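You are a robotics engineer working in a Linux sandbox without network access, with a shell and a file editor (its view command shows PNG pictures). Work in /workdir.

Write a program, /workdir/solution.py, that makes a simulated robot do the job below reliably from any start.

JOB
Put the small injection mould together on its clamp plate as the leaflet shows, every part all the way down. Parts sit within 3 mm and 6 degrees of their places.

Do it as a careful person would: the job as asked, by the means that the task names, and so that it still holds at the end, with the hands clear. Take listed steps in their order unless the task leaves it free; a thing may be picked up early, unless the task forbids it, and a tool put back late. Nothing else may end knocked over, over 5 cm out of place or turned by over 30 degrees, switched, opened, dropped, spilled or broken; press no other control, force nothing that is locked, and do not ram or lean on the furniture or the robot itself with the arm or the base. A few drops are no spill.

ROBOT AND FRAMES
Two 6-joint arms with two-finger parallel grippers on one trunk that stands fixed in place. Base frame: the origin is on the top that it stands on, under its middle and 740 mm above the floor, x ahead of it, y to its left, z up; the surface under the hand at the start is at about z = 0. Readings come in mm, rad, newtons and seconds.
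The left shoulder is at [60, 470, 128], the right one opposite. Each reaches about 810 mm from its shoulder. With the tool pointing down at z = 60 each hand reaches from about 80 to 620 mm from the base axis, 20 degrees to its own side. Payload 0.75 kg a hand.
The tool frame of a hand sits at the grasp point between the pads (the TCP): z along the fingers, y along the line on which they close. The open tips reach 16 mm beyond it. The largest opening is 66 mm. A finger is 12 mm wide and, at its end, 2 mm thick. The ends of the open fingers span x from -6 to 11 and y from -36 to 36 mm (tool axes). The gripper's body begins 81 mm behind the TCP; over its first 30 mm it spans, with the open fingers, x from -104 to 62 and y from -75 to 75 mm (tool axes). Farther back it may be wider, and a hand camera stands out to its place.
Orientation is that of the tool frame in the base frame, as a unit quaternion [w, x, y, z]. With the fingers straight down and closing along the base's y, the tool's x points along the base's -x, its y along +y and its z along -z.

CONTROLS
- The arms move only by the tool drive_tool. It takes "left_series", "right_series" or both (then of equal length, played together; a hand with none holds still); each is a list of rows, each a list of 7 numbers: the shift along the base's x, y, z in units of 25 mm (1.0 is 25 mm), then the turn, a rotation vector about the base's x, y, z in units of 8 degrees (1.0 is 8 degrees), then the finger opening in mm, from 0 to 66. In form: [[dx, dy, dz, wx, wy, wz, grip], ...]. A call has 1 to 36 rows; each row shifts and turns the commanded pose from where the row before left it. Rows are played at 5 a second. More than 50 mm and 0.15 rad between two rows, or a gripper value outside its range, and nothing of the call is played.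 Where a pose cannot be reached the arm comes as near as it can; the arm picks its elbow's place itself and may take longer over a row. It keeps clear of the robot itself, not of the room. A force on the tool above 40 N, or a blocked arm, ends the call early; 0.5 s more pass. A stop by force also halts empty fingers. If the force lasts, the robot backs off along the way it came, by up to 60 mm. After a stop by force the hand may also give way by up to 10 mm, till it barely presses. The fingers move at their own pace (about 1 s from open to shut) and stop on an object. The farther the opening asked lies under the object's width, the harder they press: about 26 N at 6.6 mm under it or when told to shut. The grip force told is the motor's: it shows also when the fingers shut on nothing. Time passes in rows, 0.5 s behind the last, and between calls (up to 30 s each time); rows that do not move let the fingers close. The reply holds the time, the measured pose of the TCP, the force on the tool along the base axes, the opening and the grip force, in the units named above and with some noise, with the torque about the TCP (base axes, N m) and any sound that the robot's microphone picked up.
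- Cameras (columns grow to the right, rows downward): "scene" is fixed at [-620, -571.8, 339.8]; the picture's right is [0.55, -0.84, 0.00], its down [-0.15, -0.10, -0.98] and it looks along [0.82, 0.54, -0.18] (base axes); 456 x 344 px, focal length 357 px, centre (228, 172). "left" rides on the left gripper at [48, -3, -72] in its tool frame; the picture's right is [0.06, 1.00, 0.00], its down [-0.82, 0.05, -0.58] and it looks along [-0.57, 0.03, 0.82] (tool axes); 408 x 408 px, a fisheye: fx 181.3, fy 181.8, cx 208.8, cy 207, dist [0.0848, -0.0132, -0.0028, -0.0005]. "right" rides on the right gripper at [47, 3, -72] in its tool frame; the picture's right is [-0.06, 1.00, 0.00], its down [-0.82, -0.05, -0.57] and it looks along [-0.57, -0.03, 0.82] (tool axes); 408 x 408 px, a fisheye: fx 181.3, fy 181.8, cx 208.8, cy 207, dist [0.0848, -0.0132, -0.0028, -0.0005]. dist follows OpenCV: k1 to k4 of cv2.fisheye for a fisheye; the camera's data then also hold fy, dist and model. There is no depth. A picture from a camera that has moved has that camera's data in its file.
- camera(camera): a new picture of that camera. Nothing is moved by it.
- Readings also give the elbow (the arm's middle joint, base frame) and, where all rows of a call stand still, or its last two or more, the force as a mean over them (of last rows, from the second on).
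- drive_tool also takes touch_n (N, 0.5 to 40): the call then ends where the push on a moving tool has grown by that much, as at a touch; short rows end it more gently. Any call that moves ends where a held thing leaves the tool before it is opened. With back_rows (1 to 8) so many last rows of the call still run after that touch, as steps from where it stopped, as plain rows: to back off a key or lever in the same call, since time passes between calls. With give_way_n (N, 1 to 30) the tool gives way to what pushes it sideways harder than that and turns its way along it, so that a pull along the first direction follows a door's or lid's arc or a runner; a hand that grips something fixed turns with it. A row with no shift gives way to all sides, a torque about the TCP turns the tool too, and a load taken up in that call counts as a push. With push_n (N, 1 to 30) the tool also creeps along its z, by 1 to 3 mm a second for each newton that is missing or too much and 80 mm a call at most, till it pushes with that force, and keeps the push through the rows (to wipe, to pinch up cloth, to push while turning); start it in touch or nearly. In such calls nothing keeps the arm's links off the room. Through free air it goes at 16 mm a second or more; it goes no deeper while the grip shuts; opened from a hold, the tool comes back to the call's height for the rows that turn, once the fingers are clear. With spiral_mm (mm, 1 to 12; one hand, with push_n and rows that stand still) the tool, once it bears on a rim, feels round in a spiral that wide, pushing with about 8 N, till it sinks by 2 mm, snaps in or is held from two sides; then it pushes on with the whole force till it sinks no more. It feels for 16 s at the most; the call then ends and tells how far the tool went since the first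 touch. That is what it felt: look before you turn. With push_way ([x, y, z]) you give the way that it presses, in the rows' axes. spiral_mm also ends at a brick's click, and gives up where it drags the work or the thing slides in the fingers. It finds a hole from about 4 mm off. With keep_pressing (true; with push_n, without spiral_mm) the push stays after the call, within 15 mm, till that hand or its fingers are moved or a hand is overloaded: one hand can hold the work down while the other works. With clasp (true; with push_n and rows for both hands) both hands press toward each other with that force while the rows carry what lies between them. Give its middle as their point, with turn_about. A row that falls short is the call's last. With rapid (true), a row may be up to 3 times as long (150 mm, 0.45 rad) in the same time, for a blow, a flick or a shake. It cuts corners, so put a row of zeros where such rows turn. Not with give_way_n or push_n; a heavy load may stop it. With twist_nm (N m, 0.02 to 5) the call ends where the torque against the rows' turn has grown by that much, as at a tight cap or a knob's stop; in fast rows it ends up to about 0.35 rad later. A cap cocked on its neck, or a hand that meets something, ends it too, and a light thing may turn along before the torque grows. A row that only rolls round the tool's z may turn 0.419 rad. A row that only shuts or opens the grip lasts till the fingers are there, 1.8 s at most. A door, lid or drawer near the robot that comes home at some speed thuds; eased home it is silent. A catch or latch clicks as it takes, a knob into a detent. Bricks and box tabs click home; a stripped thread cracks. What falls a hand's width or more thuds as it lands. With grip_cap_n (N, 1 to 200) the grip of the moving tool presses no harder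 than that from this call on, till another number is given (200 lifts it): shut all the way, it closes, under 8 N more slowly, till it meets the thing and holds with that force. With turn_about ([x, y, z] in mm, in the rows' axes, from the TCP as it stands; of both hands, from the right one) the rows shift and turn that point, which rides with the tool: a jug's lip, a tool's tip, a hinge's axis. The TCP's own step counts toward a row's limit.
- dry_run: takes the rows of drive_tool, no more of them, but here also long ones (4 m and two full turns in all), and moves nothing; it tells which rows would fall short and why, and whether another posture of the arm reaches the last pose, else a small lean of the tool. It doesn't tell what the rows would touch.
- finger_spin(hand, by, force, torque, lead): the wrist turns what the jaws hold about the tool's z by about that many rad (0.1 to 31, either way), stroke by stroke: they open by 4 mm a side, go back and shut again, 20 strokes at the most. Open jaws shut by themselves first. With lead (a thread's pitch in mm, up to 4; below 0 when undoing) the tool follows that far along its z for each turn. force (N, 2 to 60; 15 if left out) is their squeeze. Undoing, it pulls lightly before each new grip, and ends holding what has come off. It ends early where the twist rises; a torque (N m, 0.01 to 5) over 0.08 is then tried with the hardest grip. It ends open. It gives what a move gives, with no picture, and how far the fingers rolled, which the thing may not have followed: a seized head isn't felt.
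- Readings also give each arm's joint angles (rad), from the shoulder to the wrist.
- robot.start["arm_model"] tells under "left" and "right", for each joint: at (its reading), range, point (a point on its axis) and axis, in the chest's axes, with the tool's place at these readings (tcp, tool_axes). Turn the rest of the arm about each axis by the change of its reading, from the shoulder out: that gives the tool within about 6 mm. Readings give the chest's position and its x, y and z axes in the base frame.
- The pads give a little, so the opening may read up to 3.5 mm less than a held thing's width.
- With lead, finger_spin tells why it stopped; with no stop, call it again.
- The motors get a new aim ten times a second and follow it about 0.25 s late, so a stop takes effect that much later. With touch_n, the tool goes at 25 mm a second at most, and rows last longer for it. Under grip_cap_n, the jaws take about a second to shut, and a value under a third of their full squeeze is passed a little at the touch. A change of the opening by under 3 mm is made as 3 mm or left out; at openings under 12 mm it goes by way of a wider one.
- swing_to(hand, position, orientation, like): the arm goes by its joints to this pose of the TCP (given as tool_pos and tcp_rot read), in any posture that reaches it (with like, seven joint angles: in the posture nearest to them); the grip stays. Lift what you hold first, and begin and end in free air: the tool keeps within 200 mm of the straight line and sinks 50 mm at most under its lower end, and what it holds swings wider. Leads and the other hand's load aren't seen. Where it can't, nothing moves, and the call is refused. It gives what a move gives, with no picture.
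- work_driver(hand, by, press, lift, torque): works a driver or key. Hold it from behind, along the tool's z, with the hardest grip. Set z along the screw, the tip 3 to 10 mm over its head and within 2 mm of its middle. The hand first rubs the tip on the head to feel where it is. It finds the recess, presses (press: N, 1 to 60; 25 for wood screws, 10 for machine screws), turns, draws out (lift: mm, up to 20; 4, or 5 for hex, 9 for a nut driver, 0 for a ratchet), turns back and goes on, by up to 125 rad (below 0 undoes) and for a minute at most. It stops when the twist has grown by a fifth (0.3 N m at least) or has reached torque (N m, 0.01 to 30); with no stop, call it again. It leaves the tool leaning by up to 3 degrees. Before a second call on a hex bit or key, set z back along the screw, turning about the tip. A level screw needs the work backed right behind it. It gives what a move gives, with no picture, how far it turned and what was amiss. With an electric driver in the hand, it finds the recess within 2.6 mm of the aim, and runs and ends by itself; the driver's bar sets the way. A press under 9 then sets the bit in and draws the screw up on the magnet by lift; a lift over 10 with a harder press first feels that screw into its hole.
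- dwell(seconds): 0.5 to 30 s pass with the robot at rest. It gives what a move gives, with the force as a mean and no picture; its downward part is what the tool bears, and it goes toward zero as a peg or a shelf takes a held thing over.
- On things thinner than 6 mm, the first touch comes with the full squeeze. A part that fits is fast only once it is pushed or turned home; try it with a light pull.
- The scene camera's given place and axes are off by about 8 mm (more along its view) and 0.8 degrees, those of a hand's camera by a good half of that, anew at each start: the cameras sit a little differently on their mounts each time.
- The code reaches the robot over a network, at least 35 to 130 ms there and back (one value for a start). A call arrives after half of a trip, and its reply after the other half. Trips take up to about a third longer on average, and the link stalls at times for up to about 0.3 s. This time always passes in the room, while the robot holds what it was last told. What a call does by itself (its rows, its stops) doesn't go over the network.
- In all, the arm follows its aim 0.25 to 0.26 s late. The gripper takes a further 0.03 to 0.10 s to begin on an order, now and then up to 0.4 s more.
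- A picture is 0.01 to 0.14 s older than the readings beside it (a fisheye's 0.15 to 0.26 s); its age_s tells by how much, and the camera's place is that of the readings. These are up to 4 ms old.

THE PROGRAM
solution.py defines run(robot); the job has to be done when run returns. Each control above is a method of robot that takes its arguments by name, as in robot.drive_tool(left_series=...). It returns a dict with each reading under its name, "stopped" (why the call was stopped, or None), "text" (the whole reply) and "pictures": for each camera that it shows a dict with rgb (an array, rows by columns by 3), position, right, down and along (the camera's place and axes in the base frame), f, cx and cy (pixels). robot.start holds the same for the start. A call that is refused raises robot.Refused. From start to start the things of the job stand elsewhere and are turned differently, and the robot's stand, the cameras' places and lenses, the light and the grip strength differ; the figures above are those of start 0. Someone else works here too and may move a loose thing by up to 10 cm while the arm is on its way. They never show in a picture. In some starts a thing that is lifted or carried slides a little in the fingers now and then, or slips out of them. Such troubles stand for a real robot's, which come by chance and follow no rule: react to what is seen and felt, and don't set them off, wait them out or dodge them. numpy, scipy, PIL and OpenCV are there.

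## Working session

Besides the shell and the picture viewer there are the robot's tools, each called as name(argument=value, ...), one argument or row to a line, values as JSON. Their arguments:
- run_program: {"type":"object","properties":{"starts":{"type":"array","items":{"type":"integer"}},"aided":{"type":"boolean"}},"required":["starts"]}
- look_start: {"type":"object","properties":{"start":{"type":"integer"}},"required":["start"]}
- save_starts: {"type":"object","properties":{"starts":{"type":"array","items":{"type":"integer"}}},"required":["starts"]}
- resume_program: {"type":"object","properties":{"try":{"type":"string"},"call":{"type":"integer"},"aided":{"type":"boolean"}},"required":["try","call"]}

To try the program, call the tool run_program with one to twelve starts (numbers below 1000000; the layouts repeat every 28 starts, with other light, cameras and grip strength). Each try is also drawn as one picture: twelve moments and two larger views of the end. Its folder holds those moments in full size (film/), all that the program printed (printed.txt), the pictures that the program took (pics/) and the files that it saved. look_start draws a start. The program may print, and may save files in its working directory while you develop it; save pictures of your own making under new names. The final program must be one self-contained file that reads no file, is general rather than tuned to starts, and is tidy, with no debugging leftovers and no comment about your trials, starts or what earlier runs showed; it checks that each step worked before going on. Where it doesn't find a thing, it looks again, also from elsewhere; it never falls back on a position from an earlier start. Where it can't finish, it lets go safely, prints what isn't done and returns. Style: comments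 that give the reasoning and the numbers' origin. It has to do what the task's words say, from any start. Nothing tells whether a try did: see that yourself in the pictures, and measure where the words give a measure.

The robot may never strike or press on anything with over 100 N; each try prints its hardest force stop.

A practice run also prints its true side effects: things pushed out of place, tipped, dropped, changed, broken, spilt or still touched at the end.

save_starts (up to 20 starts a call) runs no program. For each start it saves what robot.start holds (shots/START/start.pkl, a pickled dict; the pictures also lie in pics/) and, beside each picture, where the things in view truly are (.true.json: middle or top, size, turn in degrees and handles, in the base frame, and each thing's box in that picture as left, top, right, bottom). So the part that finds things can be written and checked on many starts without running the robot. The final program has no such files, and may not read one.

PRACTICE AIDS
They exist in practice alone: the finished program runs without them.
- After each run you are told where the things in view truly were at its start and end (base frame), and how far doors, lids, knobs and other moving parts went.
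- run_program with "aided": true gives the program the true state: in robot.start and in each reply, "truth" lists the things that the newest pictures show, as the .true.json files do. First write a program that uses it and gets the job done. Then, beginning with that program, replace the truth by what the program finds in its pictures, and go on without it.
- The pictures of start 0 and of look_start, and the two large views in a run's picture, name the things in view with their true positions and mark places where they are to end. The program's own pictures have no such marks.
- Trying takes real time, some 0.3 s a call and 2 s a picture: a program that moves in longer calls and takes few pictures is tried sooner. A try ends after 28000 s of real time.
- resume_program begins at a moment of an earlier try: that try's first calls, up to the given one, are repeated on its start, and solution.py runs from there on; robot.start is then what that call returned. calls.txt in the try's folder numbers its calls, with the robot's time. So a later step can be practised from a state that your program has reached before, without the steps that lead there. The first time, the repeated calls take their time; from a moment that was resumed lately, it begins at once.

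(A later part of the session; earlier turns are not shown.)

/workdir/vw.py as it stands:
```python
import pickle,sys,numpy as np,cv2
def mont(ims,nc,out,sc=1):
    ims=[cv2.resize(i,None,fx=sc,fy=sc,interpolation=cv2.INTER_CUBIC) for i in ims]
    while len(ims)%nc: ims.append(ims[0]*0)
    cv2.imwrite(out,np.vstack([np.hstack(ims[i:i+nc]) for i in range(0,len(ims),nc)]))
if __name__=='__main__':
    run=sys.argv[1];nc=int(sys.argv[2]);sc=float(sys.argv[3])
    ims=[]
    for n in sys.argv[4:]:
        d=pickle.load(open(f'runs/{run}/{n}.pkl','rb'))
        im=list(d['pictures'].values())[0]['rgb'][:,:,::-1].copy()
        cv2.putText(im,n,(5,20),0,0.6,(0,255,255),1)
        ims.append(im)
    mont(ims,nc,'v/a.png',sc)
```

View /workdir/v/a.png

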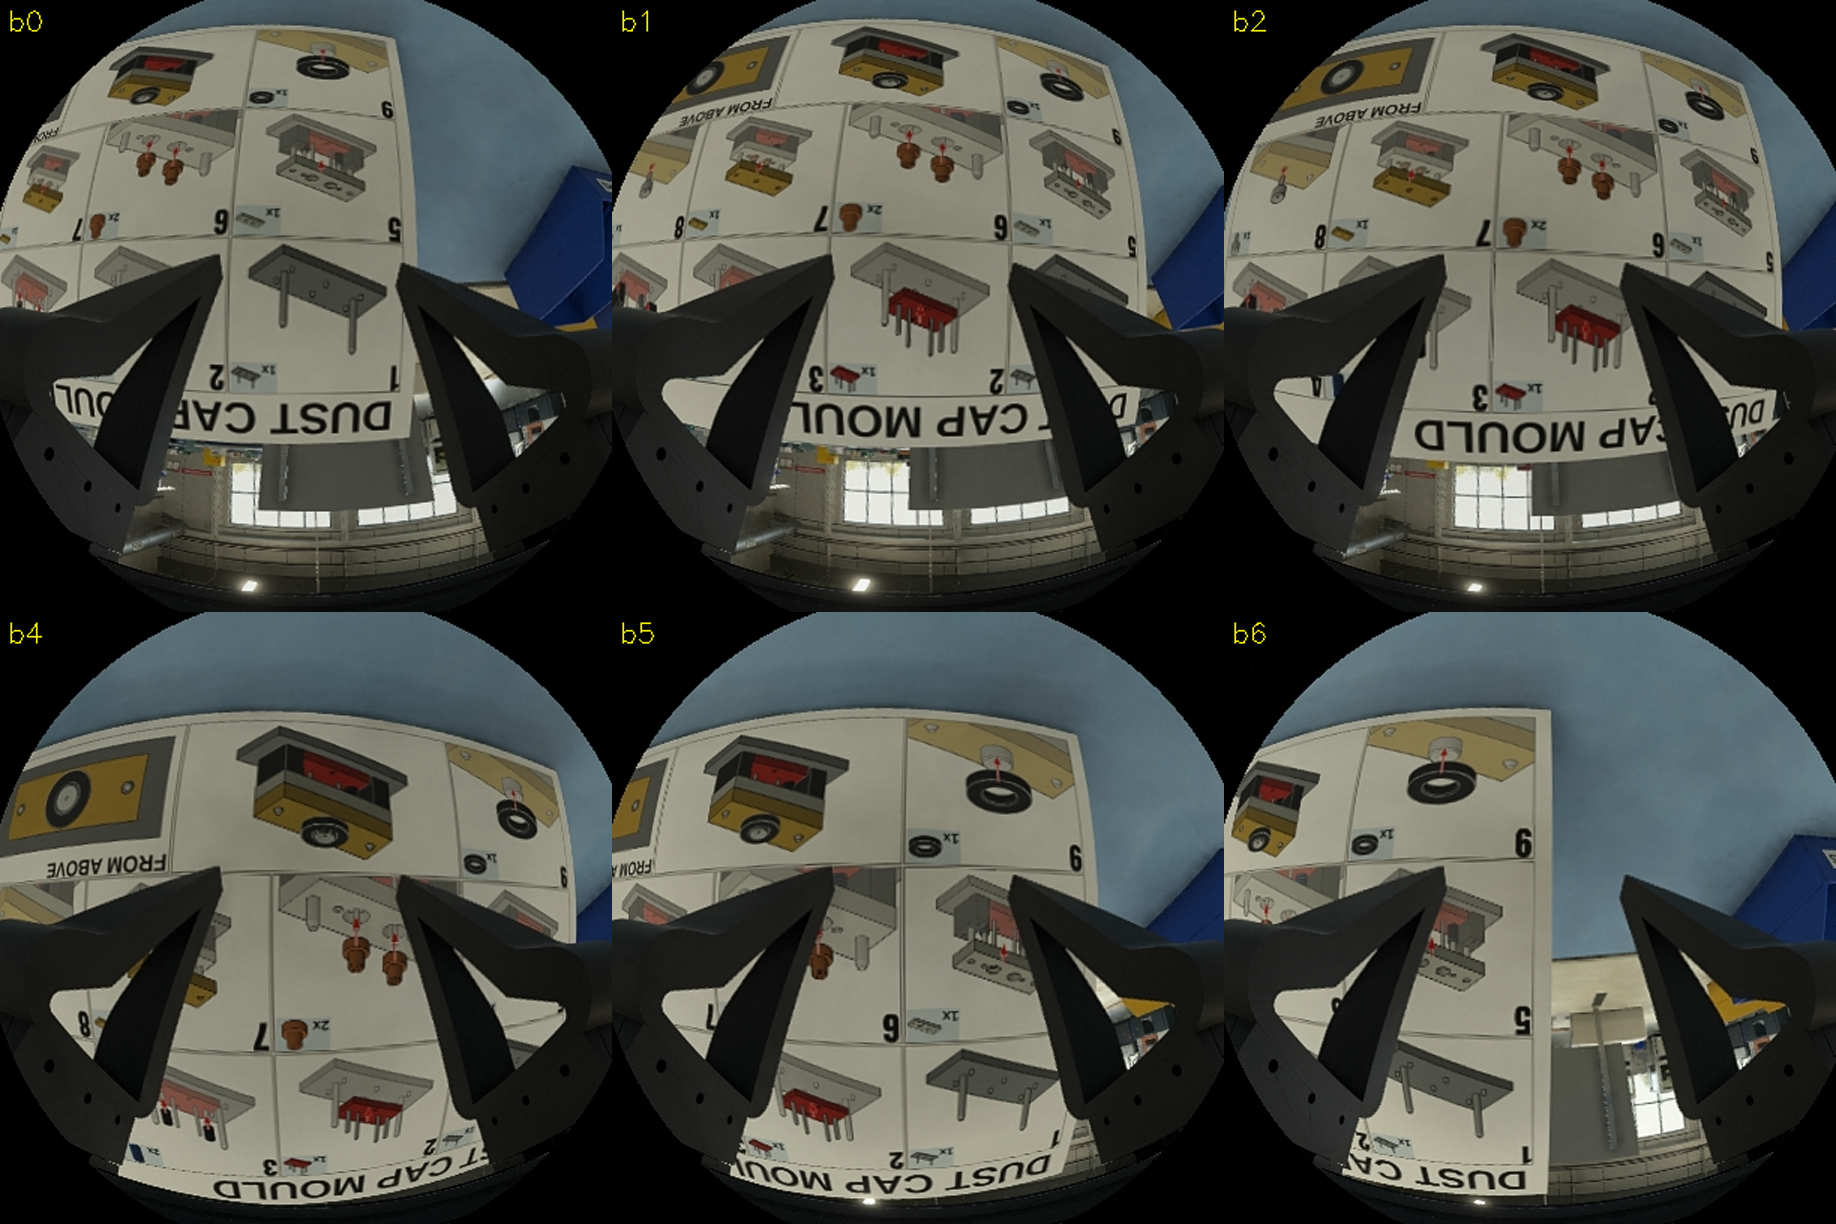

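```bash
cd /workdir; python3 vw.py 004_start0 3 1.5 c1 c2 c3 d1 d4 d6
```

```text
(no output)
```

View /workdir/v/a.png

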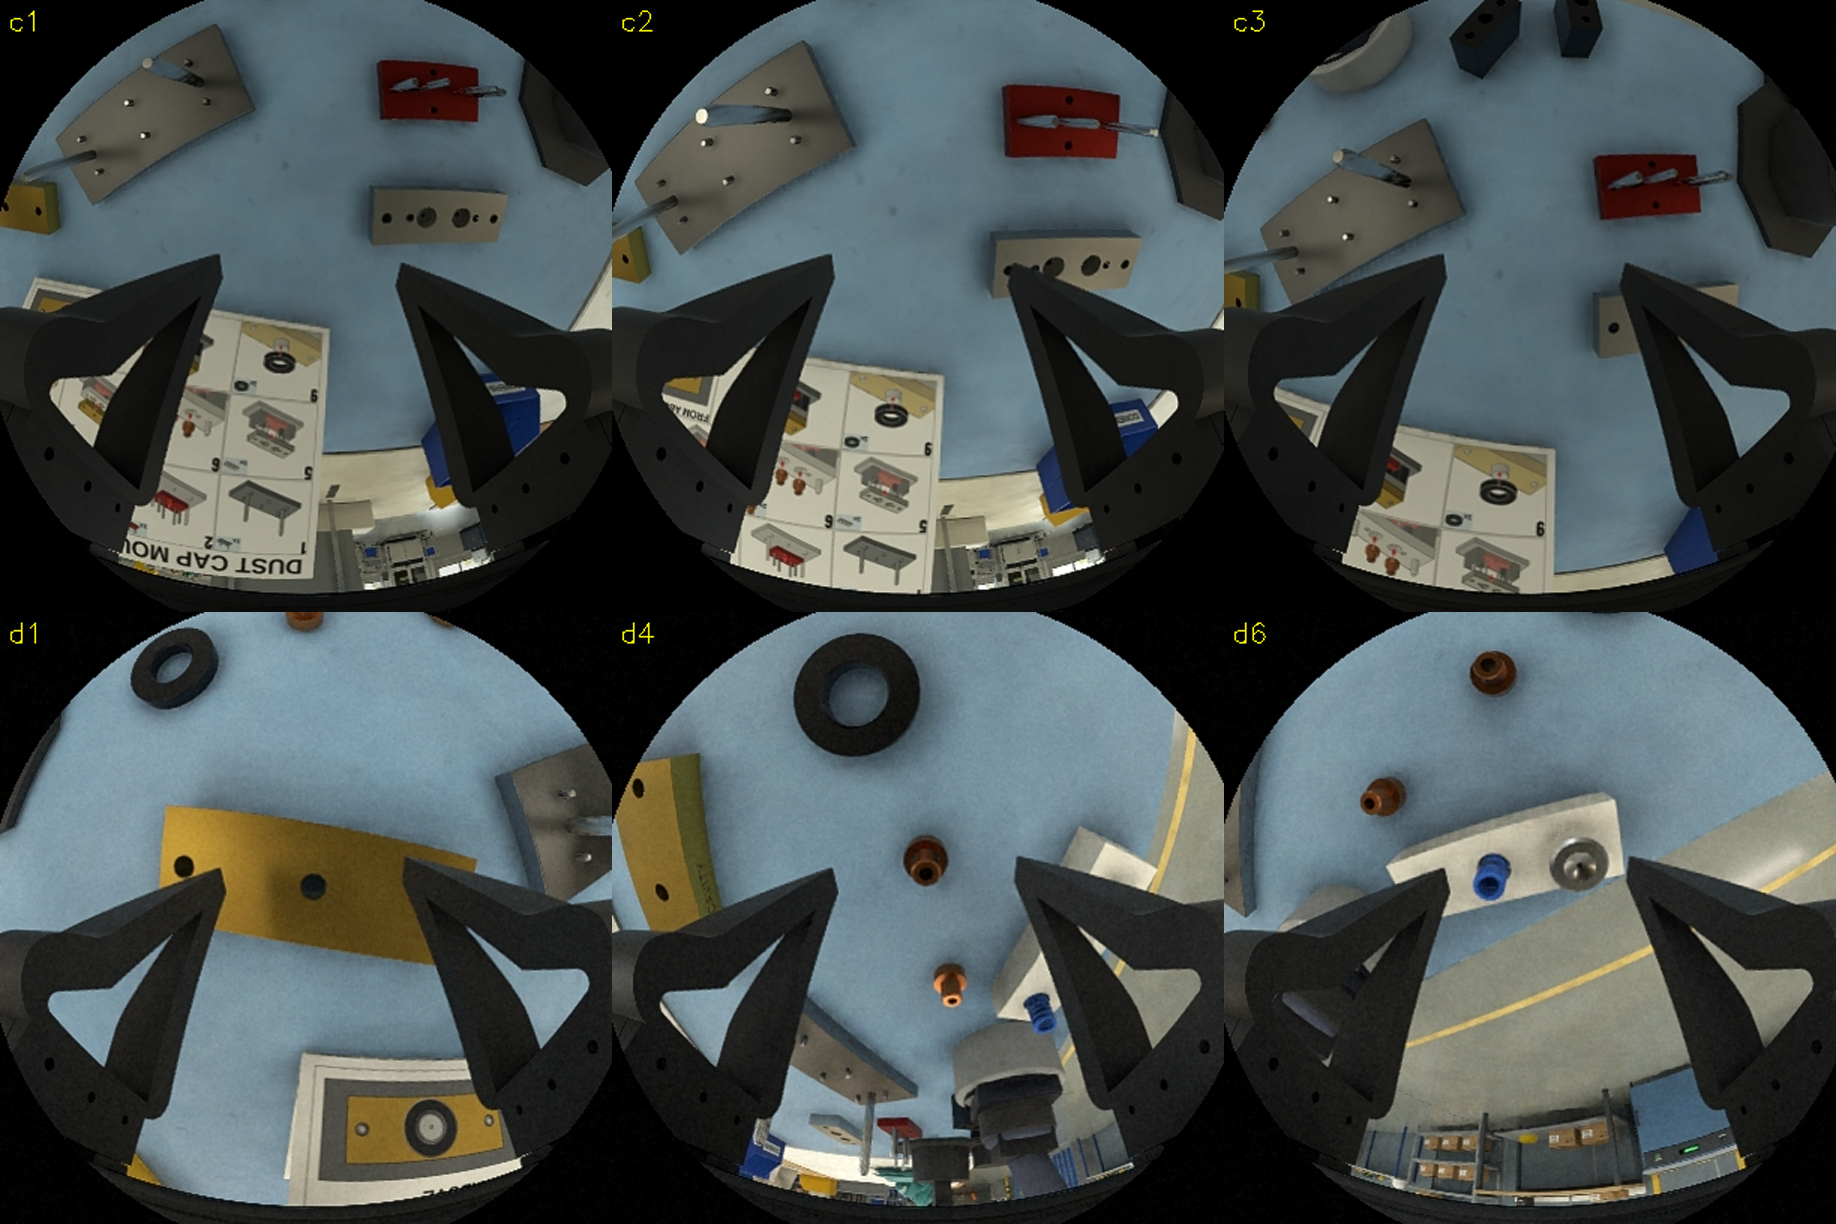

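```bash
cd /workdir; cat > kin.py <<'E'
import numpy as np
from scipy.spatial.transform import Rotation as Rot
def q2R(q): return Rot.from_quat([q[1],q[2],q[3],q[0]]).as_matrix()
def rot(v): return Rot.from_rotvec(v).as_matrix()
def rv(R): return Rot.from_matrix(R).as_rotvec()
def rx(a): return rot([a,0,0])
def ry(a): return rot([0,a,0])
def rz(a): return rot([0,0,a])
D=np.diag([-1.,1,-1])
UP=305.9;OFF=0.1959;FORE=300.;HAND=199.7
def shoulder(h): return np.array([60,470 if h=='left' else -470,128.])
def unsign(h,q):
    q=np.array(q,float)[[0,1,3,4,5,6]]
    return q*([-1,1,1,-1,1,-1] if h=='left' else 1)
def fk(h,q):
    R=rz(q[0])@ry(q[1]); p=shoulder(h)+R@ry(OFF)@[0,0,UP]
    R=R@ry(q[2]); p=p+R[:,2]*FORE
    R=R@rz(q[3])@ry(q[4])@rz(q[5])
    return p+R[:,2]*HAND,R
def ik(h,p,R):
    w=np.array(p)-R[:,2]*HAND-shoulder(h)
    q0=np.arctan2(w[1],w[0]); r=np.hypot(w[0],w[1]); d=np.linalg.norm(w)
    c=(d*d-UP*UP-FORE*FORE)/(2*UP*FORE)
    if abs(c)>1: return None
    e=np.arccos(c)
    a=np.arctan2(r,w[2])-np.arctan2(FORE*np.sin(e),UP+FORE*np.cos(e))
    q1=a-OFF;q2=e+OFF
    M=(rz(q0)@ry(q1+q2)).T@R
    q4=np.arccos(np.clip(M[2,2],-1,1));q3=np.arctan2(M[1,2],M[0,2]);q5=np.arctan2(M[2,1],-M[2,0])
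    return np.array([q0,q1,q2,q3,q4,q5])
E
python3 -c "
from kin import *
import pickle,glob
np.set_printoptions(precision=3,suppress=True,linewidth=150)
for f in sorted(glob.glob('runs/004_start0/[cd]*.pkl')):
    d=pickle.load(open(f,'rb'));h=list(d['pictures'])[0]
    q=unsign(h,d[h+'_joint angles']);p,R=fk(h,q);Rr=q2R(d[h+'_tcp_rot'])
    c=d['pictures'][h]
    print(f[-6:-4],p-d[h+'_tool_pos'],np.degrees(rv(R@Rr.T)),ik(h,d[h+'_tool_pos'],Rr)-q, Rr.T@(c['position']-d[h+'_tool_pos']),Rr.T@c['along'])
print(d.keys()); print(d['truth'][:2])
"
```

```text
c0 [ 0.017 -0.177 -0.053] [ 0.034  0.01  -0.038] [ 0.001 -0.001  0.    -0.    -0.     0.   ] [ 47.241  -3.067 -72.318] [-0.576  0.036  0.817]
c1 [-0.319 -0.054 -0.163] [ 0.052  0.144 -0.052] [-0.    -0.001  0.001  0.002 -0.002 -0.001] [ 47.026  -2.926 -72.004] [-0.574  0.036  0.818]
c2 [-0.491 -0.243 -0.093] [-0.025  0.114 -0.141] [ 0.    -0.     0.     0.002 -0.    -0.003] [ 46.819  -2.711 -72.049] [-0.574  0.035  0.818]
c3 [-0.522 -0.049 -0.027] [-0.022  0.158 -0.085] [ 0.    -0.    -0.     0.002 -0.001 -0.002] [ 47.053  -3.042 -72.147] [-0.575  0.035  0.818]
c4 [-0.268  0.034  0.374] [-0.038  0.041 -0.012] [-0.001  0.001  0.001  0.001 -0.002 -0.001] [ 47.302  -2.931 -72.181] [-0.575  0.035  0.817]
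c5 [-0.024  0.155 -0.322] [ 0.105  0.117 -0.05 ] [ 0.001 -0.003 -0.    -0.001  0.     0.   ] [ 46.704  -3.072 -71.938] [-0.574  0.037  0.818]
c6 [-0.213 -0.088  0.408] [ 0.03   0.031 -0.082] [ 0.001  0.001  0.    -0.001 -0.002 -0.   ] [ 46.798  -2.949 -72.162] [-0.575  0.036  0.818]
c7 [ 0.095 -0.203  0.07 ] [ 0.031  0.032 -0.057] [ 0.001 -0.001  0.001 -0.    -0.001  0.001] [ 46.931  -2.816 -72.203] [-0.574  0.037  0.818]
c8 [-0.087 -0.047 -0.122] [-0.013 -0.008  0.004] [ 0.001 -0.    -0.     0.     0.001  0.001] [ 46.949  -2.982 -72.392] [-0.573  0.036  0.819]
c9 [ 0.309  0.332 -0.246] [0.207 0.065 0.07 ] [-0.003 -0.002 -0.     0.001 -0.001 -0.002] [ 46.745  -2.663 -72.014] [-0.572  0.035  0.819]
d0 [-0.24  -0.186 -0.172] [-0.05   0.134  0.067] [ 0.    -0.001 -0.    -0.001 -0.002  0.001] [ 47.948   3.178 -70.642] [-0.575 -0.034  0.817]
d1 [0.428 0.363 0.422] [ 0.031 -0.096  0.116] [-0.    -0.     0.002  0.001 -0.001  0.001] [ 48.336   3.34  -70.512] [-0.576 -0.034  0.817]
d2 [ 0.146 -0.14   0.4  ] [-0.055  0.015 -0.044] [ 0.001  0.     0.001 -0.    -0.002  0.   ] [ 48.221   3.224 -70.949] [-0.574 -0.035  0.818]
d3 [-0.093 -0.162 -0.048] [-0.043  0.043 -0.035] [ 0.    -0.    -0.    -0.001 -0.001  0.   ] [ 48.384   3.172 -70.629] [-0.575 -0.035  0.818]
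d4 [-0.078 -0.379 -0.339] [-0.175 -0.05   0.075] [-0.001 -0.001  0.     0.001 -0.002 -0.   ] [ 48.282   3.273 -70.736] [-0.574 -0.036  0.818]
d5 [0.209 0.418 0.372] [-0.038 -0.027  0.084] [ 0.001 -0.001  0.003  0.    -0.002  0.002] [ 47.768   2.908 -70.781] [-0.573 -0.034  0.819]
d6 [ 0.077  0.405 -0.07 ] [ 0.114  0.023 -0.072] [ 0.    -0.    -0.     0.     0.002 -0.001] [ 48.457   3.324 -70.301] [-0.574 -0.036  0.818]
dict_keys(['stopped', 'text', 'taken', 'truth', 'pictures', 'time_s', 'left_tool_pos', 'left_tcp_rot', 'left_force', 'left_mean force', 'left_ft_torque', 'left_finger_gap', 'left_grip_force', 'left_joint angles', 'left_elbow', 'right_tool_pos', 'right_tcp_rot', 'right_force', 'right_mean force', 'right_ft_torque', 'right_finger_gap', 'right_grip_force', 'right_joint angles', 'right_elbow', "right joints allow a turn about the tool's z of", 'chest position', 'chest axes'])
[{'name': 'mould clamp plate', 'centre': [165.0, 9.0, 54.0], 'size': [190.0, 84.0, 107.0], 'yaw': -65.0, 'tilt': 0, 'foot_top_z': [0.0, 107.0]}, {'name': 'spacer block', 'centre': [17.0, 121.0, 22.0], 'size': [24.0, 56.0, 44.0], 'yaw': -119.0, 'tilt': 0, 'foot_top_z': [0.0, 44.0]}]
```

```bash
cd /workdir; cat > explib.py <<'E'
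import pickle
LOG=[]
def ori(yaw,pitch=0,roll=0): return rz(np.radians(yaw))@ry(-np.radians(pitch))@rx(np.radians(roll))@D
class A:
    def __init__(s,robot,h):
        s.r=robot;s.h=h;s.last=robot.start
        s.p=np.array(robot.start[h+'_tool_pos'],float);s.R=q2R(robot.start[h+'_tcp_rot']);s.g=66
    def go(s,p,R=None,step=30,still=2,**kw):
        R=s.R if R is None else R
        p=np.array(p,float)
        assert ik(s.h,p,R) is not None,p
        d=p-s.p; w=rv(R@s.R.T)
        n=int(max(1,np.ceil(np.linalg.norm(d)/step),np.ceil(np.linalg.norm(w)/0.12)))
        rows=[list(d/n/25)+list(np.degrees(w)/n/8)+[s.g]]*n+[[0]*6+[s.g]]*still
        s.last=s.r.drive_tool(**{s.h+'_series':rows},**kw)
        s.p=p;s.R=R
        s.note()
    def note(s):
        h=s.h;l=s.last
        LOG.append(dict(kind='move',h=h,p=s.p.copy(),R=s.R.copy(),r=dict(l)))
        t=l['text'].split('\n')
        odd=[x for x in t if not x.startswith(('time_s','left_','right_','chest','left joints allow','right joints allow'))]
        if odd or l['stopped']: print(s.h,np.round(s.p),l[h+'_tool_pos'],l['stopped'],odd)
    def cam(s,c,R,**kw):
        s.go(np.array(c)-R@[48,0,-72],R,**kw)
    def pic(s,name):
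        r=s.r.camera(camera=s.h)
        r=dict(r)
        LOG.append(dict(kind='pic',name=name,h=s.h,p=s.p.copy(),R=s.R.copy(),r=r))
        return r
def dump(): pickle.dump(LOG,open('log.pkl','wb'))
E
cat > e2.py <<'E'
def run(robot):
    try: main(robot)
    finally: dump()
def main(robot):
    L=A(robot,'left');Rr=A(robot,'right')
    Rr.go([300,-400,300],D)
    L.go([250,200,200],ori(-65))
    C=np.array([165,9,0])
    # clamp plate
    for i,(c,y,p) in enumerate([([165,9,260],-65,0),([165,9,205],-65,0),([130,80,205],-65,0),([200,40,205],-100,0),([230,40,205],-155,0),([260,50,205],-155,0),([110,-10,205],-20,0),([120,120,205],-65,15),([120,160,130],-70,35),([120,180,90],-75,50),([120,160,200],-70,25)]):
        L.cam(c,ori(y,p));L.pic(f'cl{i}')
    # backlash: same pose from different sides
    R0=ori(-65);p0=np.array([165,20,220])-R0@[48,0,-72]
    for i,(d,w) in enumerate([([25,0,0],[0,0,0]),([-25,0,0],[0,0,0]),([0,25,0],[0,0,0]),([0,-25,0],[0,0,0]),([0,0,25],[0,0,0]),([0,0,-15],[0,0,0]),([0,0,0],[.15,0,0]),([0,0,0],[-.15,0,0]),([0,0,0],[0,.15,0]),([0,0,0],[0,-.15,0]),([0,0,0],[0,0,.2]),([0,0,0],[0,0,-.2])]):
        L.go(p0+d,rot(w)@R0);L.go(p0,R0);L.pic(f'bl{i}')
    # steps
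    for ax in range(3):
        for sg in (1,-1,-1,1):
            for k in range(6):
                L.go(L.p+np.eye(3)[ax]*sg*2,still=1)
    L.go([127,265,150],ori(-79))
    for i,(c,y,p) in enumerate([([127,265,175],-79,0),([180,275,175],-169,0),([230,285,120],-169,30),([250,290,75],-169,55)]):
        L.cam(c,ori(y,p));L.pic(f'ej{i}')
    L.cam([250,290,175],ori(-120))
    for i,(c,y,p) in enumerate([([243,302,170],-82,0),([243,302,120],-82,0),([300,310,120],-172,0),([330,315,90],-172,25)]):
        L.cam(c,ori(y,p));L.pic(f'co{i}')
    L.cam([250,290,200],ori(-120));L.cam([0,200,200],ori(-110))
    for i,(c,y,p) in enumerate([([-10,189,145],-110,0),([17,140,145],-70,0),([0,260,120],-100,20)]):
        L.cam(c,ori(y,p));L.pic(f'sp{i}')
    L.cam([0,260,220],ori(-100,0))
    L.go([240,130,200],ori(-90))
    Rr.go([225,-198,150],ori(80))
    for i,(c,y,p) in enumerate([([225,-198,125],78,0),([290,-210,110],168,15),([93,-272,110],90,0),([93,-310,100],90,0),([68,-197,120],90,0),([68,-250,105],90,10),([66,-290,85],90,30),([30,-270,150],100,10),([-20,-184,145],100,0),([-8,-140,145],60,0),([80,-180,130],165,10),([100,-190,100],165,35),([100,-190,160],165,10)]):
        Rr.cam(c,ori(y,p));Rr.pic(f'r{i}')
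    Rr.go([200,-150,200],ori(90))
    for i,(c,y,p) in enumerate([([165,0,230],90,0),([190,-60,210],115,0),([200,-140,150],105,30)]):
        Rr.cam(c,ori(y,p));Rr.pic(f'rc{i}')
    # the left gripper as the right camera sees it
    Rr.cam([240,-150,200],ori(90,60))
    for i,(y,g) in enumerate([(-90,66),(0,66),(0,20),(-180,20)]):
        L.g=g;L.go([240,80,200],ori(y),still=5);Rr.pic(f'g{i}');L.pic(f'gl{i}')
E
cat kin.py explib.py e2.py > solution.py
```

```text
(no output)
```

run_program(
  starts=[0],
  aided=true,
)

```text
start 0: the program ran to its end; ended at 225 s after 207 calls; force stops 3, the hardest at 56 N; side effects: none; picture: runs/005_start0/film.png
truly, at the start (base frame, mm): mould clamp plate middle [165.0, 9.0, 54.0], turned -65.0 degrees; spacer block middle [17.0, 121.0, 22.0], turned -119.0 degrees; spacer block middle [-10.0, 189.0, 22.0], turned -80.0 degrees; ejector pin plate middle [127.0, 265.0, 39.0], turned -79.0 degrees; return spring middle [0.0, -107.0, 31.0], turned -108.0 degrees; return spring middle [-12.0, -144.0, 31.0], turned -108.0 degrees; core plate middle [243.0, 302.0, 10.0], turned -82.0 degrees; core insert middle [55.0, -112.0, 12.0], turned -83.0 degrees; core insert middle [68.0, -197.0, 12.0], turned -72.0 degrees; cavity plate middle [225.0, -198.0, 11.0], turned -102.0 degrees; sprue bush middle [-24.0, -184.0, 30.0], turned -108.0 degrees; locating ring middle [93.0, -272.0, 6.0], turned -63.0 degrees; sensor cover middle [559.0, 511.0, 25.0], turned -89.0 degrees; sensor cover middle [557.0, 571.0, 25.0], turned -89.0 degrees; brass bush middle [554.0, -461.0, 15.0], turned 0.0 degrees; sensor cover middle [630.0, 511.0, 25.0], turned -93.0 degrees
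truly, at the end (base frame, mm): mould clamp plate middle [165.0, 9.0, 54.0], turned -65.0 degrees; spacer block middle [17.0, 121.0, 22.0], turned -119.0 degrees; spacer block middle [-10.0, 189.0, 22.0], turned -80.0 degrees; ejector pin plate middle [150.0, 281.0, 39.0], turned -119.0 degrees; return spring middle [0.0, -107.0, 31.0], turned -108.0 degrees; return spring middle [-12.0, -144.0, 31.0], turned -108.0 degrees; core plate middle [243.0, 298.0, 10.0], turned -85.0 degrees; core insert middle [55.0, -112.0, 12.0], turned -83.0 degrees; core insert middle [68.0, -197.0, 12.0], turned -72.0 degrees; cavity plate middle [225.0, -198.0, 11.0], turned -102.0 degrees; sprue bush middle [-24.0, -184.0, 30.0], turned -108.0 degrees; locating ring middle [93.0, -272.0, 6.0], turned -63.0 degrees; mould leaflet middle [463.0, -20.0, 133.0], turned -100.0 degrees; parts block middle [-13.0, -147.0, 13.0], turned -108.0 degrees
1.2, 47.2] None ['stops so far: 3, the hardest at 56 N']
left [ -8. 213. 148.] [-89.7, 202.6, 130.9] None ['stops so far: 3, the hardest at 56 N']
left [240. 130. 200.] [155.8, 120.5, 183.1] None ['stops so far: 3, the hardest at 56 N']
right [ 225. -198.  150.] [223.9, -201.3, 153.5] None ['stops so far: 3, the hardest at 56 N']
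right [ 235. -151.   53.] [235.1, -155.8, 56.9] None ['stops so far: 3, the hardest at 56 N']
right [ 226. -196.   53.] [223.4, -200.6, 52.3] None ['stops so far: 3, the hardest at 56 N']
right [  93. -224.   38.] [93.2, -225.0, 39.0] None ['stops so far: 3, the hardest at 56 N']
right [  93. -262.   28.] [91.5, -264.5, 30.3] None ['stops so far: 3, the hardest at 56 N']
right [  68. -149.   48.] [68.7, -155.9, 50.1] None ['stops so far: 3, the hardest at 56 N']
right [  68. -190.   42.] [68.3, -192.3, 42.5] None ['stops so far: 3, the hardest at 56 N']
right [  66. -212.   47.] [66.7, -214.5, 48.5] None ['stops so far: 3, the hardest at 56 N']
right [  20. -211.   87.] [21.3, -217.2, 88.9] None ['stops so far: 3, the hardest at 56 N']
right [ -28. -137.   73.] [-26.1, -142.4, 74.4] None ['stops so far: 3, the hardest at 56 N']
right [ 16. -98.  73.] [-20.3, -135.6, 75.2] None ["right hand out of reach, approached as far as the arm can: row 2 (row 2: the arm would meet the robot's body; short by 9.0 mm and 0.122 rad)", 'stops so far: 3, the hardest at 56 N']
right [  22. -165.   67.] [-14.8, -197.6, 67.7] None ['stops so far: 3, the hardest at 56 N']
right [  22. -169.   69.] [-13.2, -201.0, 75.3] None ['stops so far: 3, the hardest at 56 N']
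right [  42. -175.   97.] [7.4, -212.3, 95.3] None ['stops so far: 3, the hardest at 56 N']
right [ 200. -150.  200.] [161.7, -184.9, 201.7] None ['stops so far: 3, the hardest at 56 N']
right [165.  48. 158.] [126.8, 8.2, 158.7] None ['stops so far: 3, the hardest at 56 N']
right [170. -16. 138.] [132.9, -48.8, 129.1] None ['stops so far: 3, the hardest at 56 N']
right [180. -65. 112.] [142.9, -98.5, 107.0] None ['stops so far: 3, the hardest at 56 N']
right [240. -64. 206.] [203.4, -93.8, 202.2] None ['stops so far: 3, the hardest at 56 N']
left [240.  80. 200.] [158.0, 71.0, 182.6] None ['stops so far: 3, the hardest at 56 N']
left [240.  80. 200.] [158.5, 66.6, 174.7] None ['stops so far: 3, the hardest at 56 N']
left [240.  80. 200.] [158.9, 66.8, 174.4] None ['stops so far: 3, the hardest at 56 N']
left [240.  80. 200.] [158.5, 66.7, 173.0] None ['stops so far: 3, the hardest at 56 N']
```

```bash
cd /workdir; head -12 runs/005_start0/printed.txt | cut -c1-330; cat > vl.py <<'E'
import pickle,sys,numpy as np,cv2
from vw import mont
def load(run): return pickle.load(open(f'runs/{run}/log.pkl','rb'))
if __name__=='__main__':
    L={e['name']:e for e in load(sys.argv[1]) if e['kind']=='pic'}
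    ims=[]
    for n in sys.argv[4:]:
        im=list(L[n]['r']['pictures'].values())[0]['rgb'][:,:,::-1].copy()
        cv2.putText(im,n,(5,20),0,0.6,(0,255,255),1)
        ims.append(im)
    mont(ims,int(sys.argv[2]),'v/a.png',float(sys.argv[3]))
E
python3 vl.py 005_start0 4 1.15 cl1 cl4 cl7 cl9 ej0 ej1 ej2 ej3 co1 sp1 r5 r6
```

```text
left [142.  97.  80.] [142.8, 93.6, 80.7] None ["left hand out of reach, approached as far as the arm can: row 3 (row 3: the arm can't take that pose from this posture; short by 6.0 mm and 0.087 rad)"]
left [145.  91. 155.] [142.5, 94.1, 80.6] None ["left hand out of reach, approached as far as the arm can: row 1 (row 1: the arm can't take that pose from this posture; short by 17.0 mm and 0.105 rad)"]
left [154. 270.  82.] [133.2, 268.1, 40.4] stopped in row 4 (left hand): the force on the tool passed its limit at 56 N (the readings are from after the stop); the commanded pose is now the measured one ['stops so far: 1, the hardest at 56 N', 'stopped in row 4 (left hand): the force on the tool passed its limit at 56 N (the rea
left [165. 273.  73.] [133.4, 265.4, 47.9] stopped in row 4 (left hand): the force on the tool passed its limit at 51 N (the readings are from after the stop); the commanded pose is now the measured one ['stops so far: 2, the hardest at 56 N', 'stopped in row 4 (left hand): the force on the tool passed its limit at 51 N (the rea
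left [226. 248. 103.] [192.2, 243.9, 76.7] None ['stops so far: 2, the hardest at 56 N']
left [250. 254.  98.] [215.3, 248.4, 71.0] None ['stops so far: 2, the hardest at 56 N']
left [250. 254.  48.] [217.6, 244.9, 33.9] None ['stops so far: 2, the hardest at 56 N']
left [252. 303.  48.] [218.8, 254.0, 34.7] stopped in row 5 (left hand): the force on the tool passed its limit at 42 N (the readings are from after the stop); the commanded pose is now the measured one ['stops so far: 3, the hardest at 56 N', 'stopped in row 5 (left hand): the force on the tool passed its limit at 42 N (the rea
left [257. 305.  45.] [230.0, 252.0, 46.9] None ['stops so far: 3, the hardest at 56 N']
left [226. 248. 128.] [192.9, 198.1, 104.6] None ['stops so far: 3, the hardest at 56 N']
left [-16. 155. 128.] [-46.4, 104.1, 112.3] None ['stops so far: 3, the hardest at 56 N']
left [-26. 144.  73.] [-57.0, 88.5, 62.1] None ['stops so far: 3, the hardest at 56 N']
```

View /workdir/v/a.png

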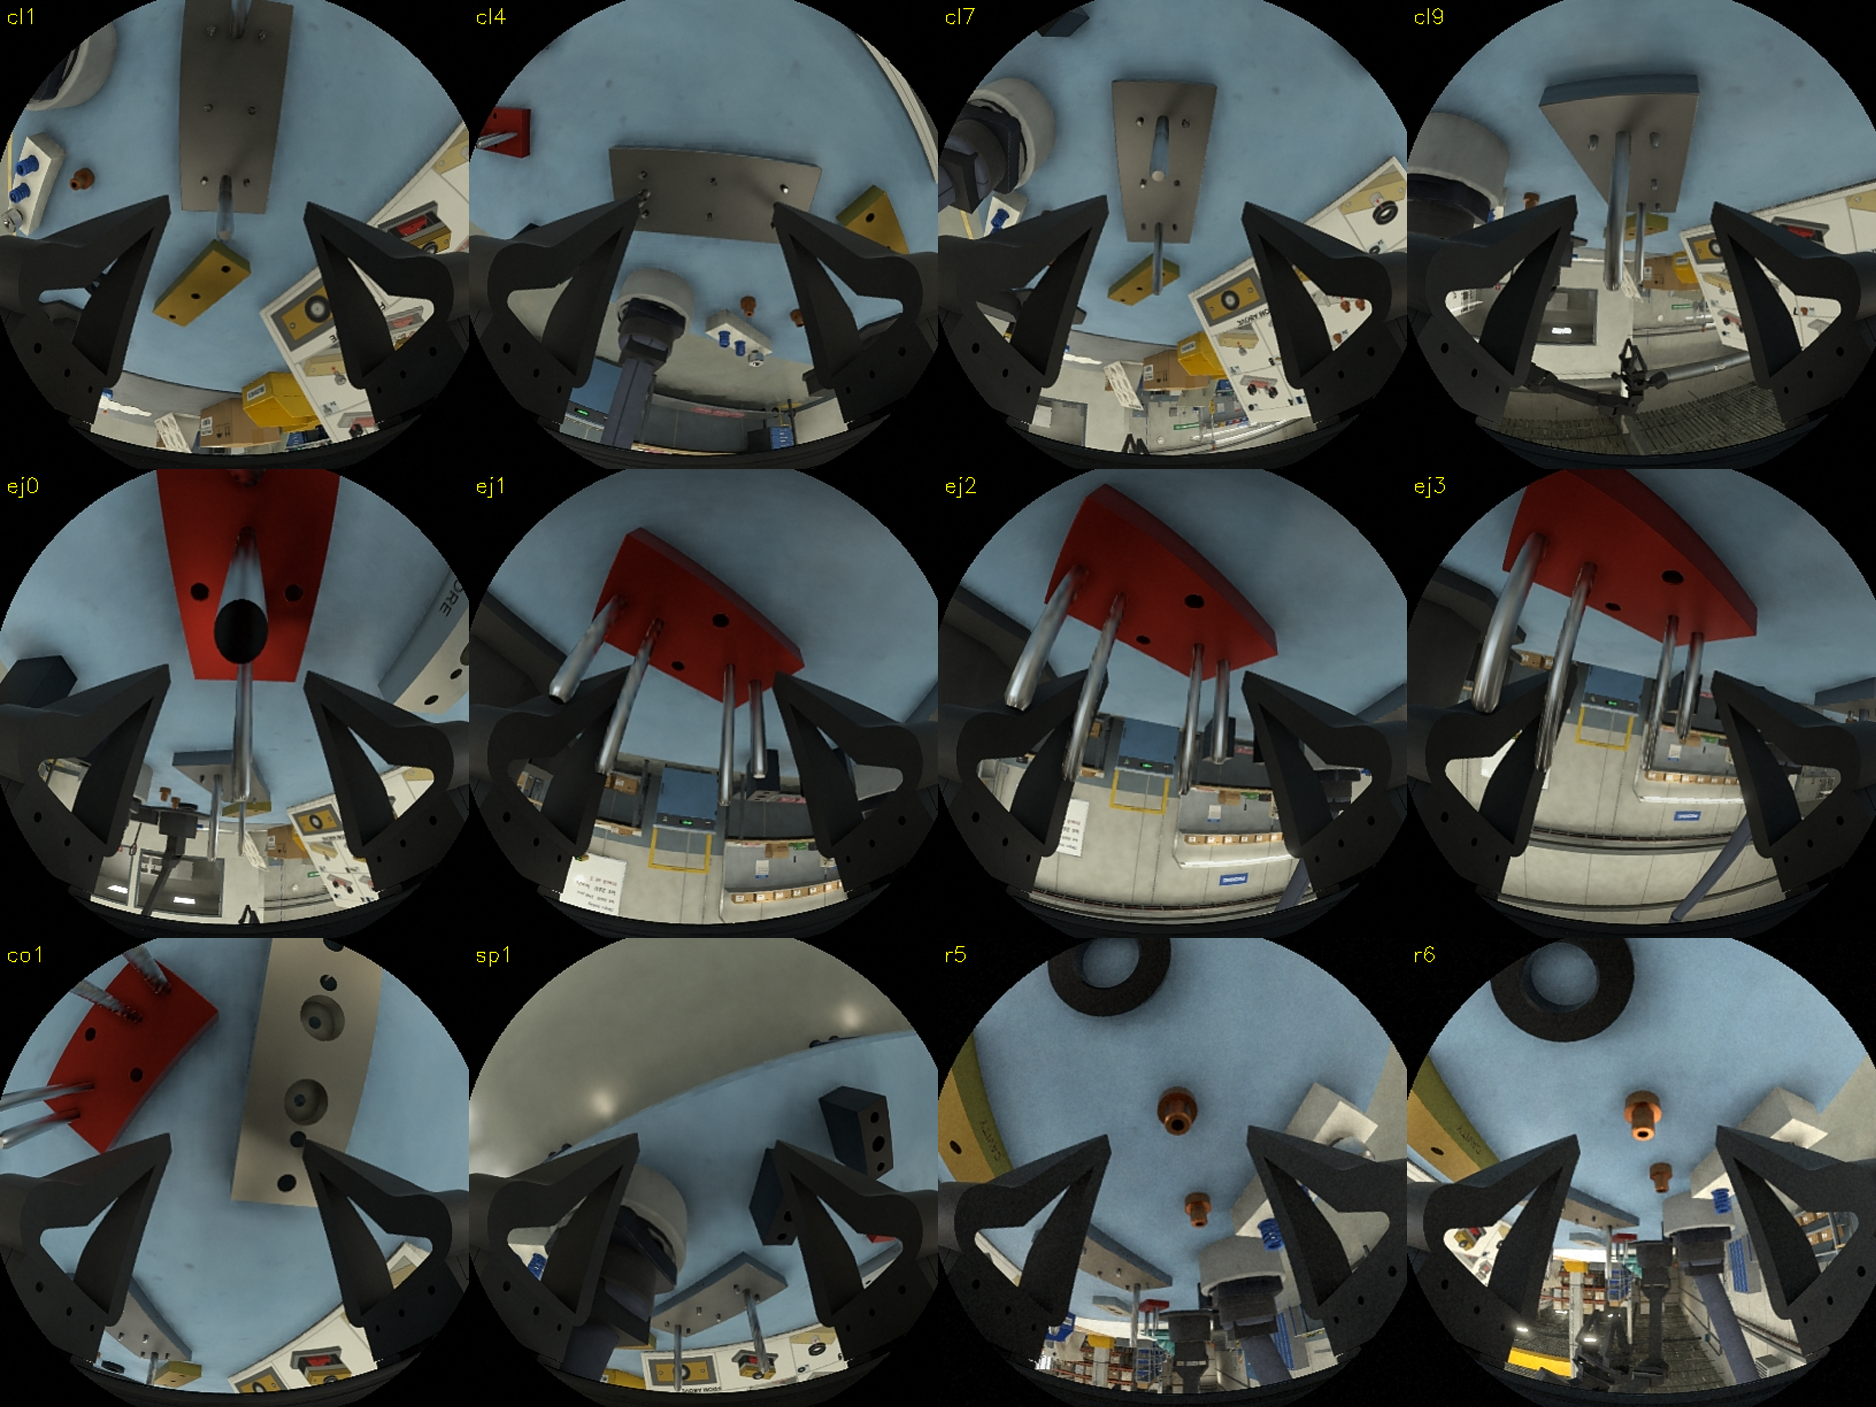

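```bash
cd /workdir; cat > trk.py <<'E'
import numpy as np, cv2
from kin import *
def pose(R=None,p=(0,0,0)):
    T=np.eye(4); T[:3,:3]=np.eye(3) if R is None else R; T[:3,3]=p; return T
def inv(T): return pose(T[:3,:3].T,-T[:3,:3].T@T[:3,3])
def app(T,P): return P@T[:3,:3].T+T[:3,3]
def twist(x): return pose(rot(x[3:]),x[:3])
def flat(x,y,yaw,z=0): return pose(rz(yaw),(x,y,z))
class Pic:
    def __init__(s,d):
        s.rgb=d['rgb']; s.img=d['rgb'].astype(np.float32)
        s.f=np.array([d['f'],d.get('fy',d['f'])]); s.c=np.array([d['cx'],d['cy']]); s.k=np.array(d['dist'])
        R=np.array([d['right'],d['down'],d['along']]).T; u,_,v=np.linalg.svd(R)
        s.T=pose(u@v,d['position'])
    def proj(s,P):
        r=np.hypot(P[...,0],P[...,1])+1e-9; t=np.arctan2(r,P[...,2]); t2=t*t; k=s.k
        td=t*(1+t2*(k[0]+t2*(k[1]+t2*(k[2]+t2*k[3]))))
        return P[...,:2]*(td/r)[...,None]*s.f+s.c
    def ray(s,uv):
        m=(np.asarray(uv,float)-s.c)/s.f; td=np.hypot(m[...,0],m[...,1])+1e-9; t=td.copy(); k=s.k
        for _ in range(8):
            t2=np.minimum(t*t,2.5); t=td/(1+t2*(k[0]+t2*(k[1]+t2*(k[2]+t2*k[3]))))
        return np.concatenate([m*(np.sin(t)/td)[...,None],np.cos(t)[...,None]],-1)
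def samples(prims,eye,step):
    """prims: ('box',lx,ly,z0,z1) ('cyl',x,y,r,z0,z1) ('ring',x,y,r,z)"""
    P=[];T=[];I=[]
    def line(a,b,i):
        a=np.array(a,float);b=np.array(b,float);L=np.linalg.norm(b-a);n=max(1,int(L/step))
        P.append(a+(b-a)*((np.arange(n)+.5)/n)[:,None]);T.append(np.tile((b-a)/L,(n,1)));I.append(np.full(n,i))
    def circ(x,y,r,z,i):
        n=max(10,int(6.28*r/step));a=(np.arange(n)+.5)*2*np.pi/n
        P.append(np.c_[x+r*np.cos(a),y+r*np.sin(a),np.full(n,z)]);T.append(np.c_[-np.sin(a),np.cos(a),0*a]);I.append(np.full(n,i))
    for i,p in enumerate(prims):
        if p[0]=='box':
            a,b,z0,z1=p[1]/2,p[2]/2,p[3],p[4];c=[(a,b),(-a,b),(-a,-b),(a,-b)]
            for k in range(4):
                line((*c[k],z1),(*c[k-1],z1),i);line((*c[k],z0),(*c[k-1],z0),i);line((*c[k],z0),(*c[k],z1),i)
        elif p[0]=='ring': circ(*p[1:],i)
        else:
            _,x,y,r,z0,z1=p
            d=np.hypot(eye[0]-x,eye[1]-y)
            if d>r*1.2:
                a=np.arctan2(eye[1]-y,eye[0]-x);b=np.arccos(r/d)
                for g in (a+b,a-b): line((x+r*np.cos(g),y+r*np.sin(g),z0),(x+r*np.cos(g),y+r*np.sin(g),z1),i)
    return np.vstack(P),np.vstack(T),np.concatenate(I)
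def hidden(prims,eye,P,m=-0.15):
    d=P-eye; d=np.where(np.abs(d)<1e-9,1e-9,d); out=np.zeros(len(P),bool)
    for p in prims:
        if p[0]=='box':
            lo=np.array([-p[1]/2-m,-p[2]/2-m,p[3]-m]);hi=np.array([p[1]/2+m,p[2]/2+m,p[4]+m])
            a=(lo-eye)/d;b=(hi-eye)/d;t0=np.minimum(a,b).max(1);t1=np.maximum(a,b).min(1)
        elif p[0]=='cyl':
            o=eye[:2]-p[1:3];A=(d[:,:2]**2).sum(1);B=d[:,:2]@o;C=o@o-(p[3]+m)**2;q=B*B-A*C
            s=np.sqrt(np.maximum(q,0));a=(p[4]-m-eye[2])/d[:,2];b=(p[5]+m-eye[2])/d[:,2]
            t0=np.maximum((-B-s)/A,np.minimum(a,b));t1=np.where(q>0,np.minimum((-B+s)/A,np.maximum(a,b)),-1)
        else: continue
        out|=(t0<t1)&(t0<1)&(t1>0)
    return out
def profile(pic,uv,n,R,h=0.5):
    s=np.arange(-R-1,R+1+h/2,h); t=np.c_[-n[:,1],n[:,0]]; acc=0
    for o in (-1,0,1):
        m=(uv[:,None]+o*t[:,None]+s[None,:,None]*n[:,None]).astype(np.float32)
        acc=acc+cv2.remap(pic.img,m[...,0],m[...,1],cv2.INTER_CUBIC)
    acc=acc/3
    g=np.linalg.norm(acc[:,2:]-acc[:,:-2],axis=2)
    return s[1:-1],g,acc[:,1:-1]
def edges(pic,uv,n,R):
    s,g,c=profile(pic,uv,n,R)
    w=g*np.exp(-0.5*(s/R*1.3)**2); pk=np.zeros_like(g,bool); pk[:,1:-1]=(g[:,1:-1]>=g[:,2:])&(g[:,1:-1]>g[:,:-2])
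    k=np.argmax(w*pk,1).clip(1,len(s)-2);i=np.arange(len(k));a,b,c_=g[i,k-1],g[i,k],g[i,k+1]
    return s[k]+0.25*(a-c_)/np.minimum(a-2*b+c_,-1e-6),b*pk[i,k]
def feats(pic,Tco,prims,mask=None,step=None,occ=()):
    eye=inv(Tco)[:3,3]
    step=step or max(1.,np.linalg.norm(Tco[:3,3])/60)
    P,T,I=samples(prims,eye,step); Pc=app(Tco,P); uv=pic.proj(Pc)
    ok=~hidden(prims,eye,P)&(np.linalg.norm(uv-pic.c,axis=1)<210)&(uv>3).all(1)&(uv<404).all(1)
    for To,pr in occ: ok&=~hidden(pr,inv(To)[:3,3],app(inv(To),Pc),0.5)
    if mask is not None:
        k=np.clip(uv.round().astype(int),0,407); ok&=~mask[k[:,1],k[:,0]]
    t=pic.proj(Pc+0.1*T@Tco[:3,:3].T)-uv; L=np.linalg.norm(t,axis=1); ok&=L>0.1*181/np.linalg.norm(Pc,axis=1)*0.25
    n=np.c_[-t[:,1],t[:,0]]/(L[:,None]+1e-12)
    return P[ok],uv[ok],n[ok],I[ok],ok
def jac(pic,Tco,P,n):
    Pc=app(Tco,P);uv=pic.proj(Pc)
    G=np.stack([((pic.proj(Pc+e*.01)-uv)*n).sum(1)/.01 for e in np.eye(3)],1)@Tco[:3,:3]
    return np.c_[G,np.cross(P,G)]
def fit(pic,Tco,prims,mask=None,Rs=(8,5,3,2,1.5),occ=(),pw=None):
    for R in Rs:
        P,uv,n,I,_=feats(pic,Tco,prims,mask,occ=occ)
        if len(P)<10: return Tco,0,9,None
        d,g=edges(pic,uv,n,R); J=jac(pic,Tco,P,n); x=np.zeros(6); w0=np.clip((g-4)/12,0,1)*(1 if pw is None else pw[I])
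        for sg in (R/2,R/3,R/5,R/5):
            r=d-J@x; w=w0/(1+(r/sg)**2)**2
            H=J.T@(J*w[:,None])+np.diag([1e-2]*3+[1e2]*3); x=np.linalg.solve(H,J.T@(w*d))
        Tco=Tco@twist(x)
    r=d-J@x; inl=(abs(r)<0.7)&(g>6)
    return Tco,inl.mean(),r[inl].std(),H
def coarse(pic,Tco,prims,mask=None,A=0.12):
    """turn the camera for the best edge score"""
    P,uv,n,I,_=feats(pic,Tco,prims,mask); Pc=app(Tco,P)
    L=np.log(cv2.GaussianBlur(pic.img,(0,0),1.)+20)
    gx=cv2.Sobel(L,-1,1,0)/8;gy=cv2.Sobel(L,-1,0,1)/8
    M=np.dstack([(gx*gx).sum(2),(gx*gy).sum(2),(gy*gy).sum(2)]);M/=(M[...,0]+M[...,2]+.04**2)[...,None]
    M=cv2.GaussianBlur(M,(0,0),1.2)
    best=[]
    g=np.arange(-A,A+.001,.012)
    W=np.array([(a,b,c) for a in g for b in g for c in np.arange(-A,A+.001,.03)])
    Q=np.einsum('kij,nj->kni',Rot.from_rotvec(W).as_matrix(),Pc[::2]);u=pic.proj(Q).astype(np.float32);n=n[::2]
    m=cv2.remap(M,u[...,0],u[...,1],cv2.INTER_LINEAR)
    sc=(m[...,0]*(n[:,0]**2-n[:,1]**2)+4*m[...,1]*n[:,0]*n[:,1]+m[...,2]*(n[:,1]**2-n[:,0]**2)).mean(1)
    return pose(rot(W[sc.argmax()]))@Tco
def draw(pic,items,mask=None,sc=3,box=None):
    im=cv2.resize(pic.rgb[:,:,::-1],None,fx=sc,fy=sc,interpolation=cv2.INTER_CUBIC)
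    for Tco,prims in items:
        P,uv,n,I,_=feats(pic,Tco,prims,mask)
        for u in uv: cv2.circle(im,tuple(((u+.5)*sc*16-8).round().astype(int)),12,(0,255,0),-1,cv2.LINE_AA,4)
    if box: im=im[box[1]*sc:box[3]*sc,box[0]*sc:box[2]*sc]
    return im
def rectify(pic,Tco,z,lx,ly,res=6):
    x=np.arange(-lx/2,lx/2,1/res);y=np.arange(ly/2,-ly/2,-1/res);X,Y=np.meshgrid(x,y)
    u=pic.proj(app(Tco,np.dstack([X,Y,X*0+z]))).astype(np.float32)
    return cv2.remap(pic.rgb[:,:,::-1],u[...,0],u[...,1],cv2.INTER_CUBIC)
E
cat > an1.py <<'E'
from trk import *
from vl import load,mont
np.set_printoptions(precision=2,suppress=True,linewidth=170)
LG=load('005_start0');L={e['name']:e for e in LG if e['kind']=='pic'}
def getpic(n): return Pic(list(L[n]['r']['pictures'].values())[0])
def fmask(h):
    ims=np.array([list(e['r']['pictures'].values())[0]['rgb'].mean(2) for n,e in L.items() if e['h']==h and not n.startswith('gl')])
    m=np.percentile(ims,85,axis=0)<62
    return cv2.dilate(m.astype(np.uint8),np.ones((5,5),np.uint8))>0
MASK={h:fmask(h) for h in ('left','right')}
if __name__=='__main__':
    clamp=[('box',190,84,0,12)]
    To=flat(165,9,np.radians(-65));ims=[]
    for n in ['cl0','cl3','cl4','cl7','cl8','rc0']:
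        pic=getpic(n);T0=inv(pic.T)@To;m=MASK[L[n]['h']]
        T=coarse(pic,T0,clamp,m);T,q,s,H=fit(pic,T,clamp,m)
        Tc=To@inv(T)
        print(n,q,s,Tc[:3,3]-pic.T[:3,3],np.degrees(rv(Tc[:3,:3]@pic.T[:3,:3].T)))
        ims.append(rectify(pic,T,12,210,100,4))
    mont(ims,2,'v/a.png')
E
python3 an1.py
```

```text
cl0 0.9841269841269841 0.2234896859647363 [ 1.04 -2.86 -0.21] [ 2.6  -2.34  2.26]
cl3 0.9212962962962963 0.20310641176834507 [ 4.16 -2.69  0.64] [ 2.34 -1.79  1.17]
cl4 0.9625668449197861 0.26026895530618216 [ 2.66  2.69 -0.84] [ 0.19 -1.55  1.36]
cl7 0.8713450292397661 0.2878651017369759 [ 2.98 -0.61 -1.11] [ 1.75 -1.53  1.52]
cl8 0.7616580310880829 0.23171672791532272 [-0.46  1.61 -1.4 ] [ 1.44 -1.42  0.99]
rc0 0.9770992366412213 0.22833621488889397 [-6.24 -0.18  3.87] [ 0.46 -1.29  1.09]
```

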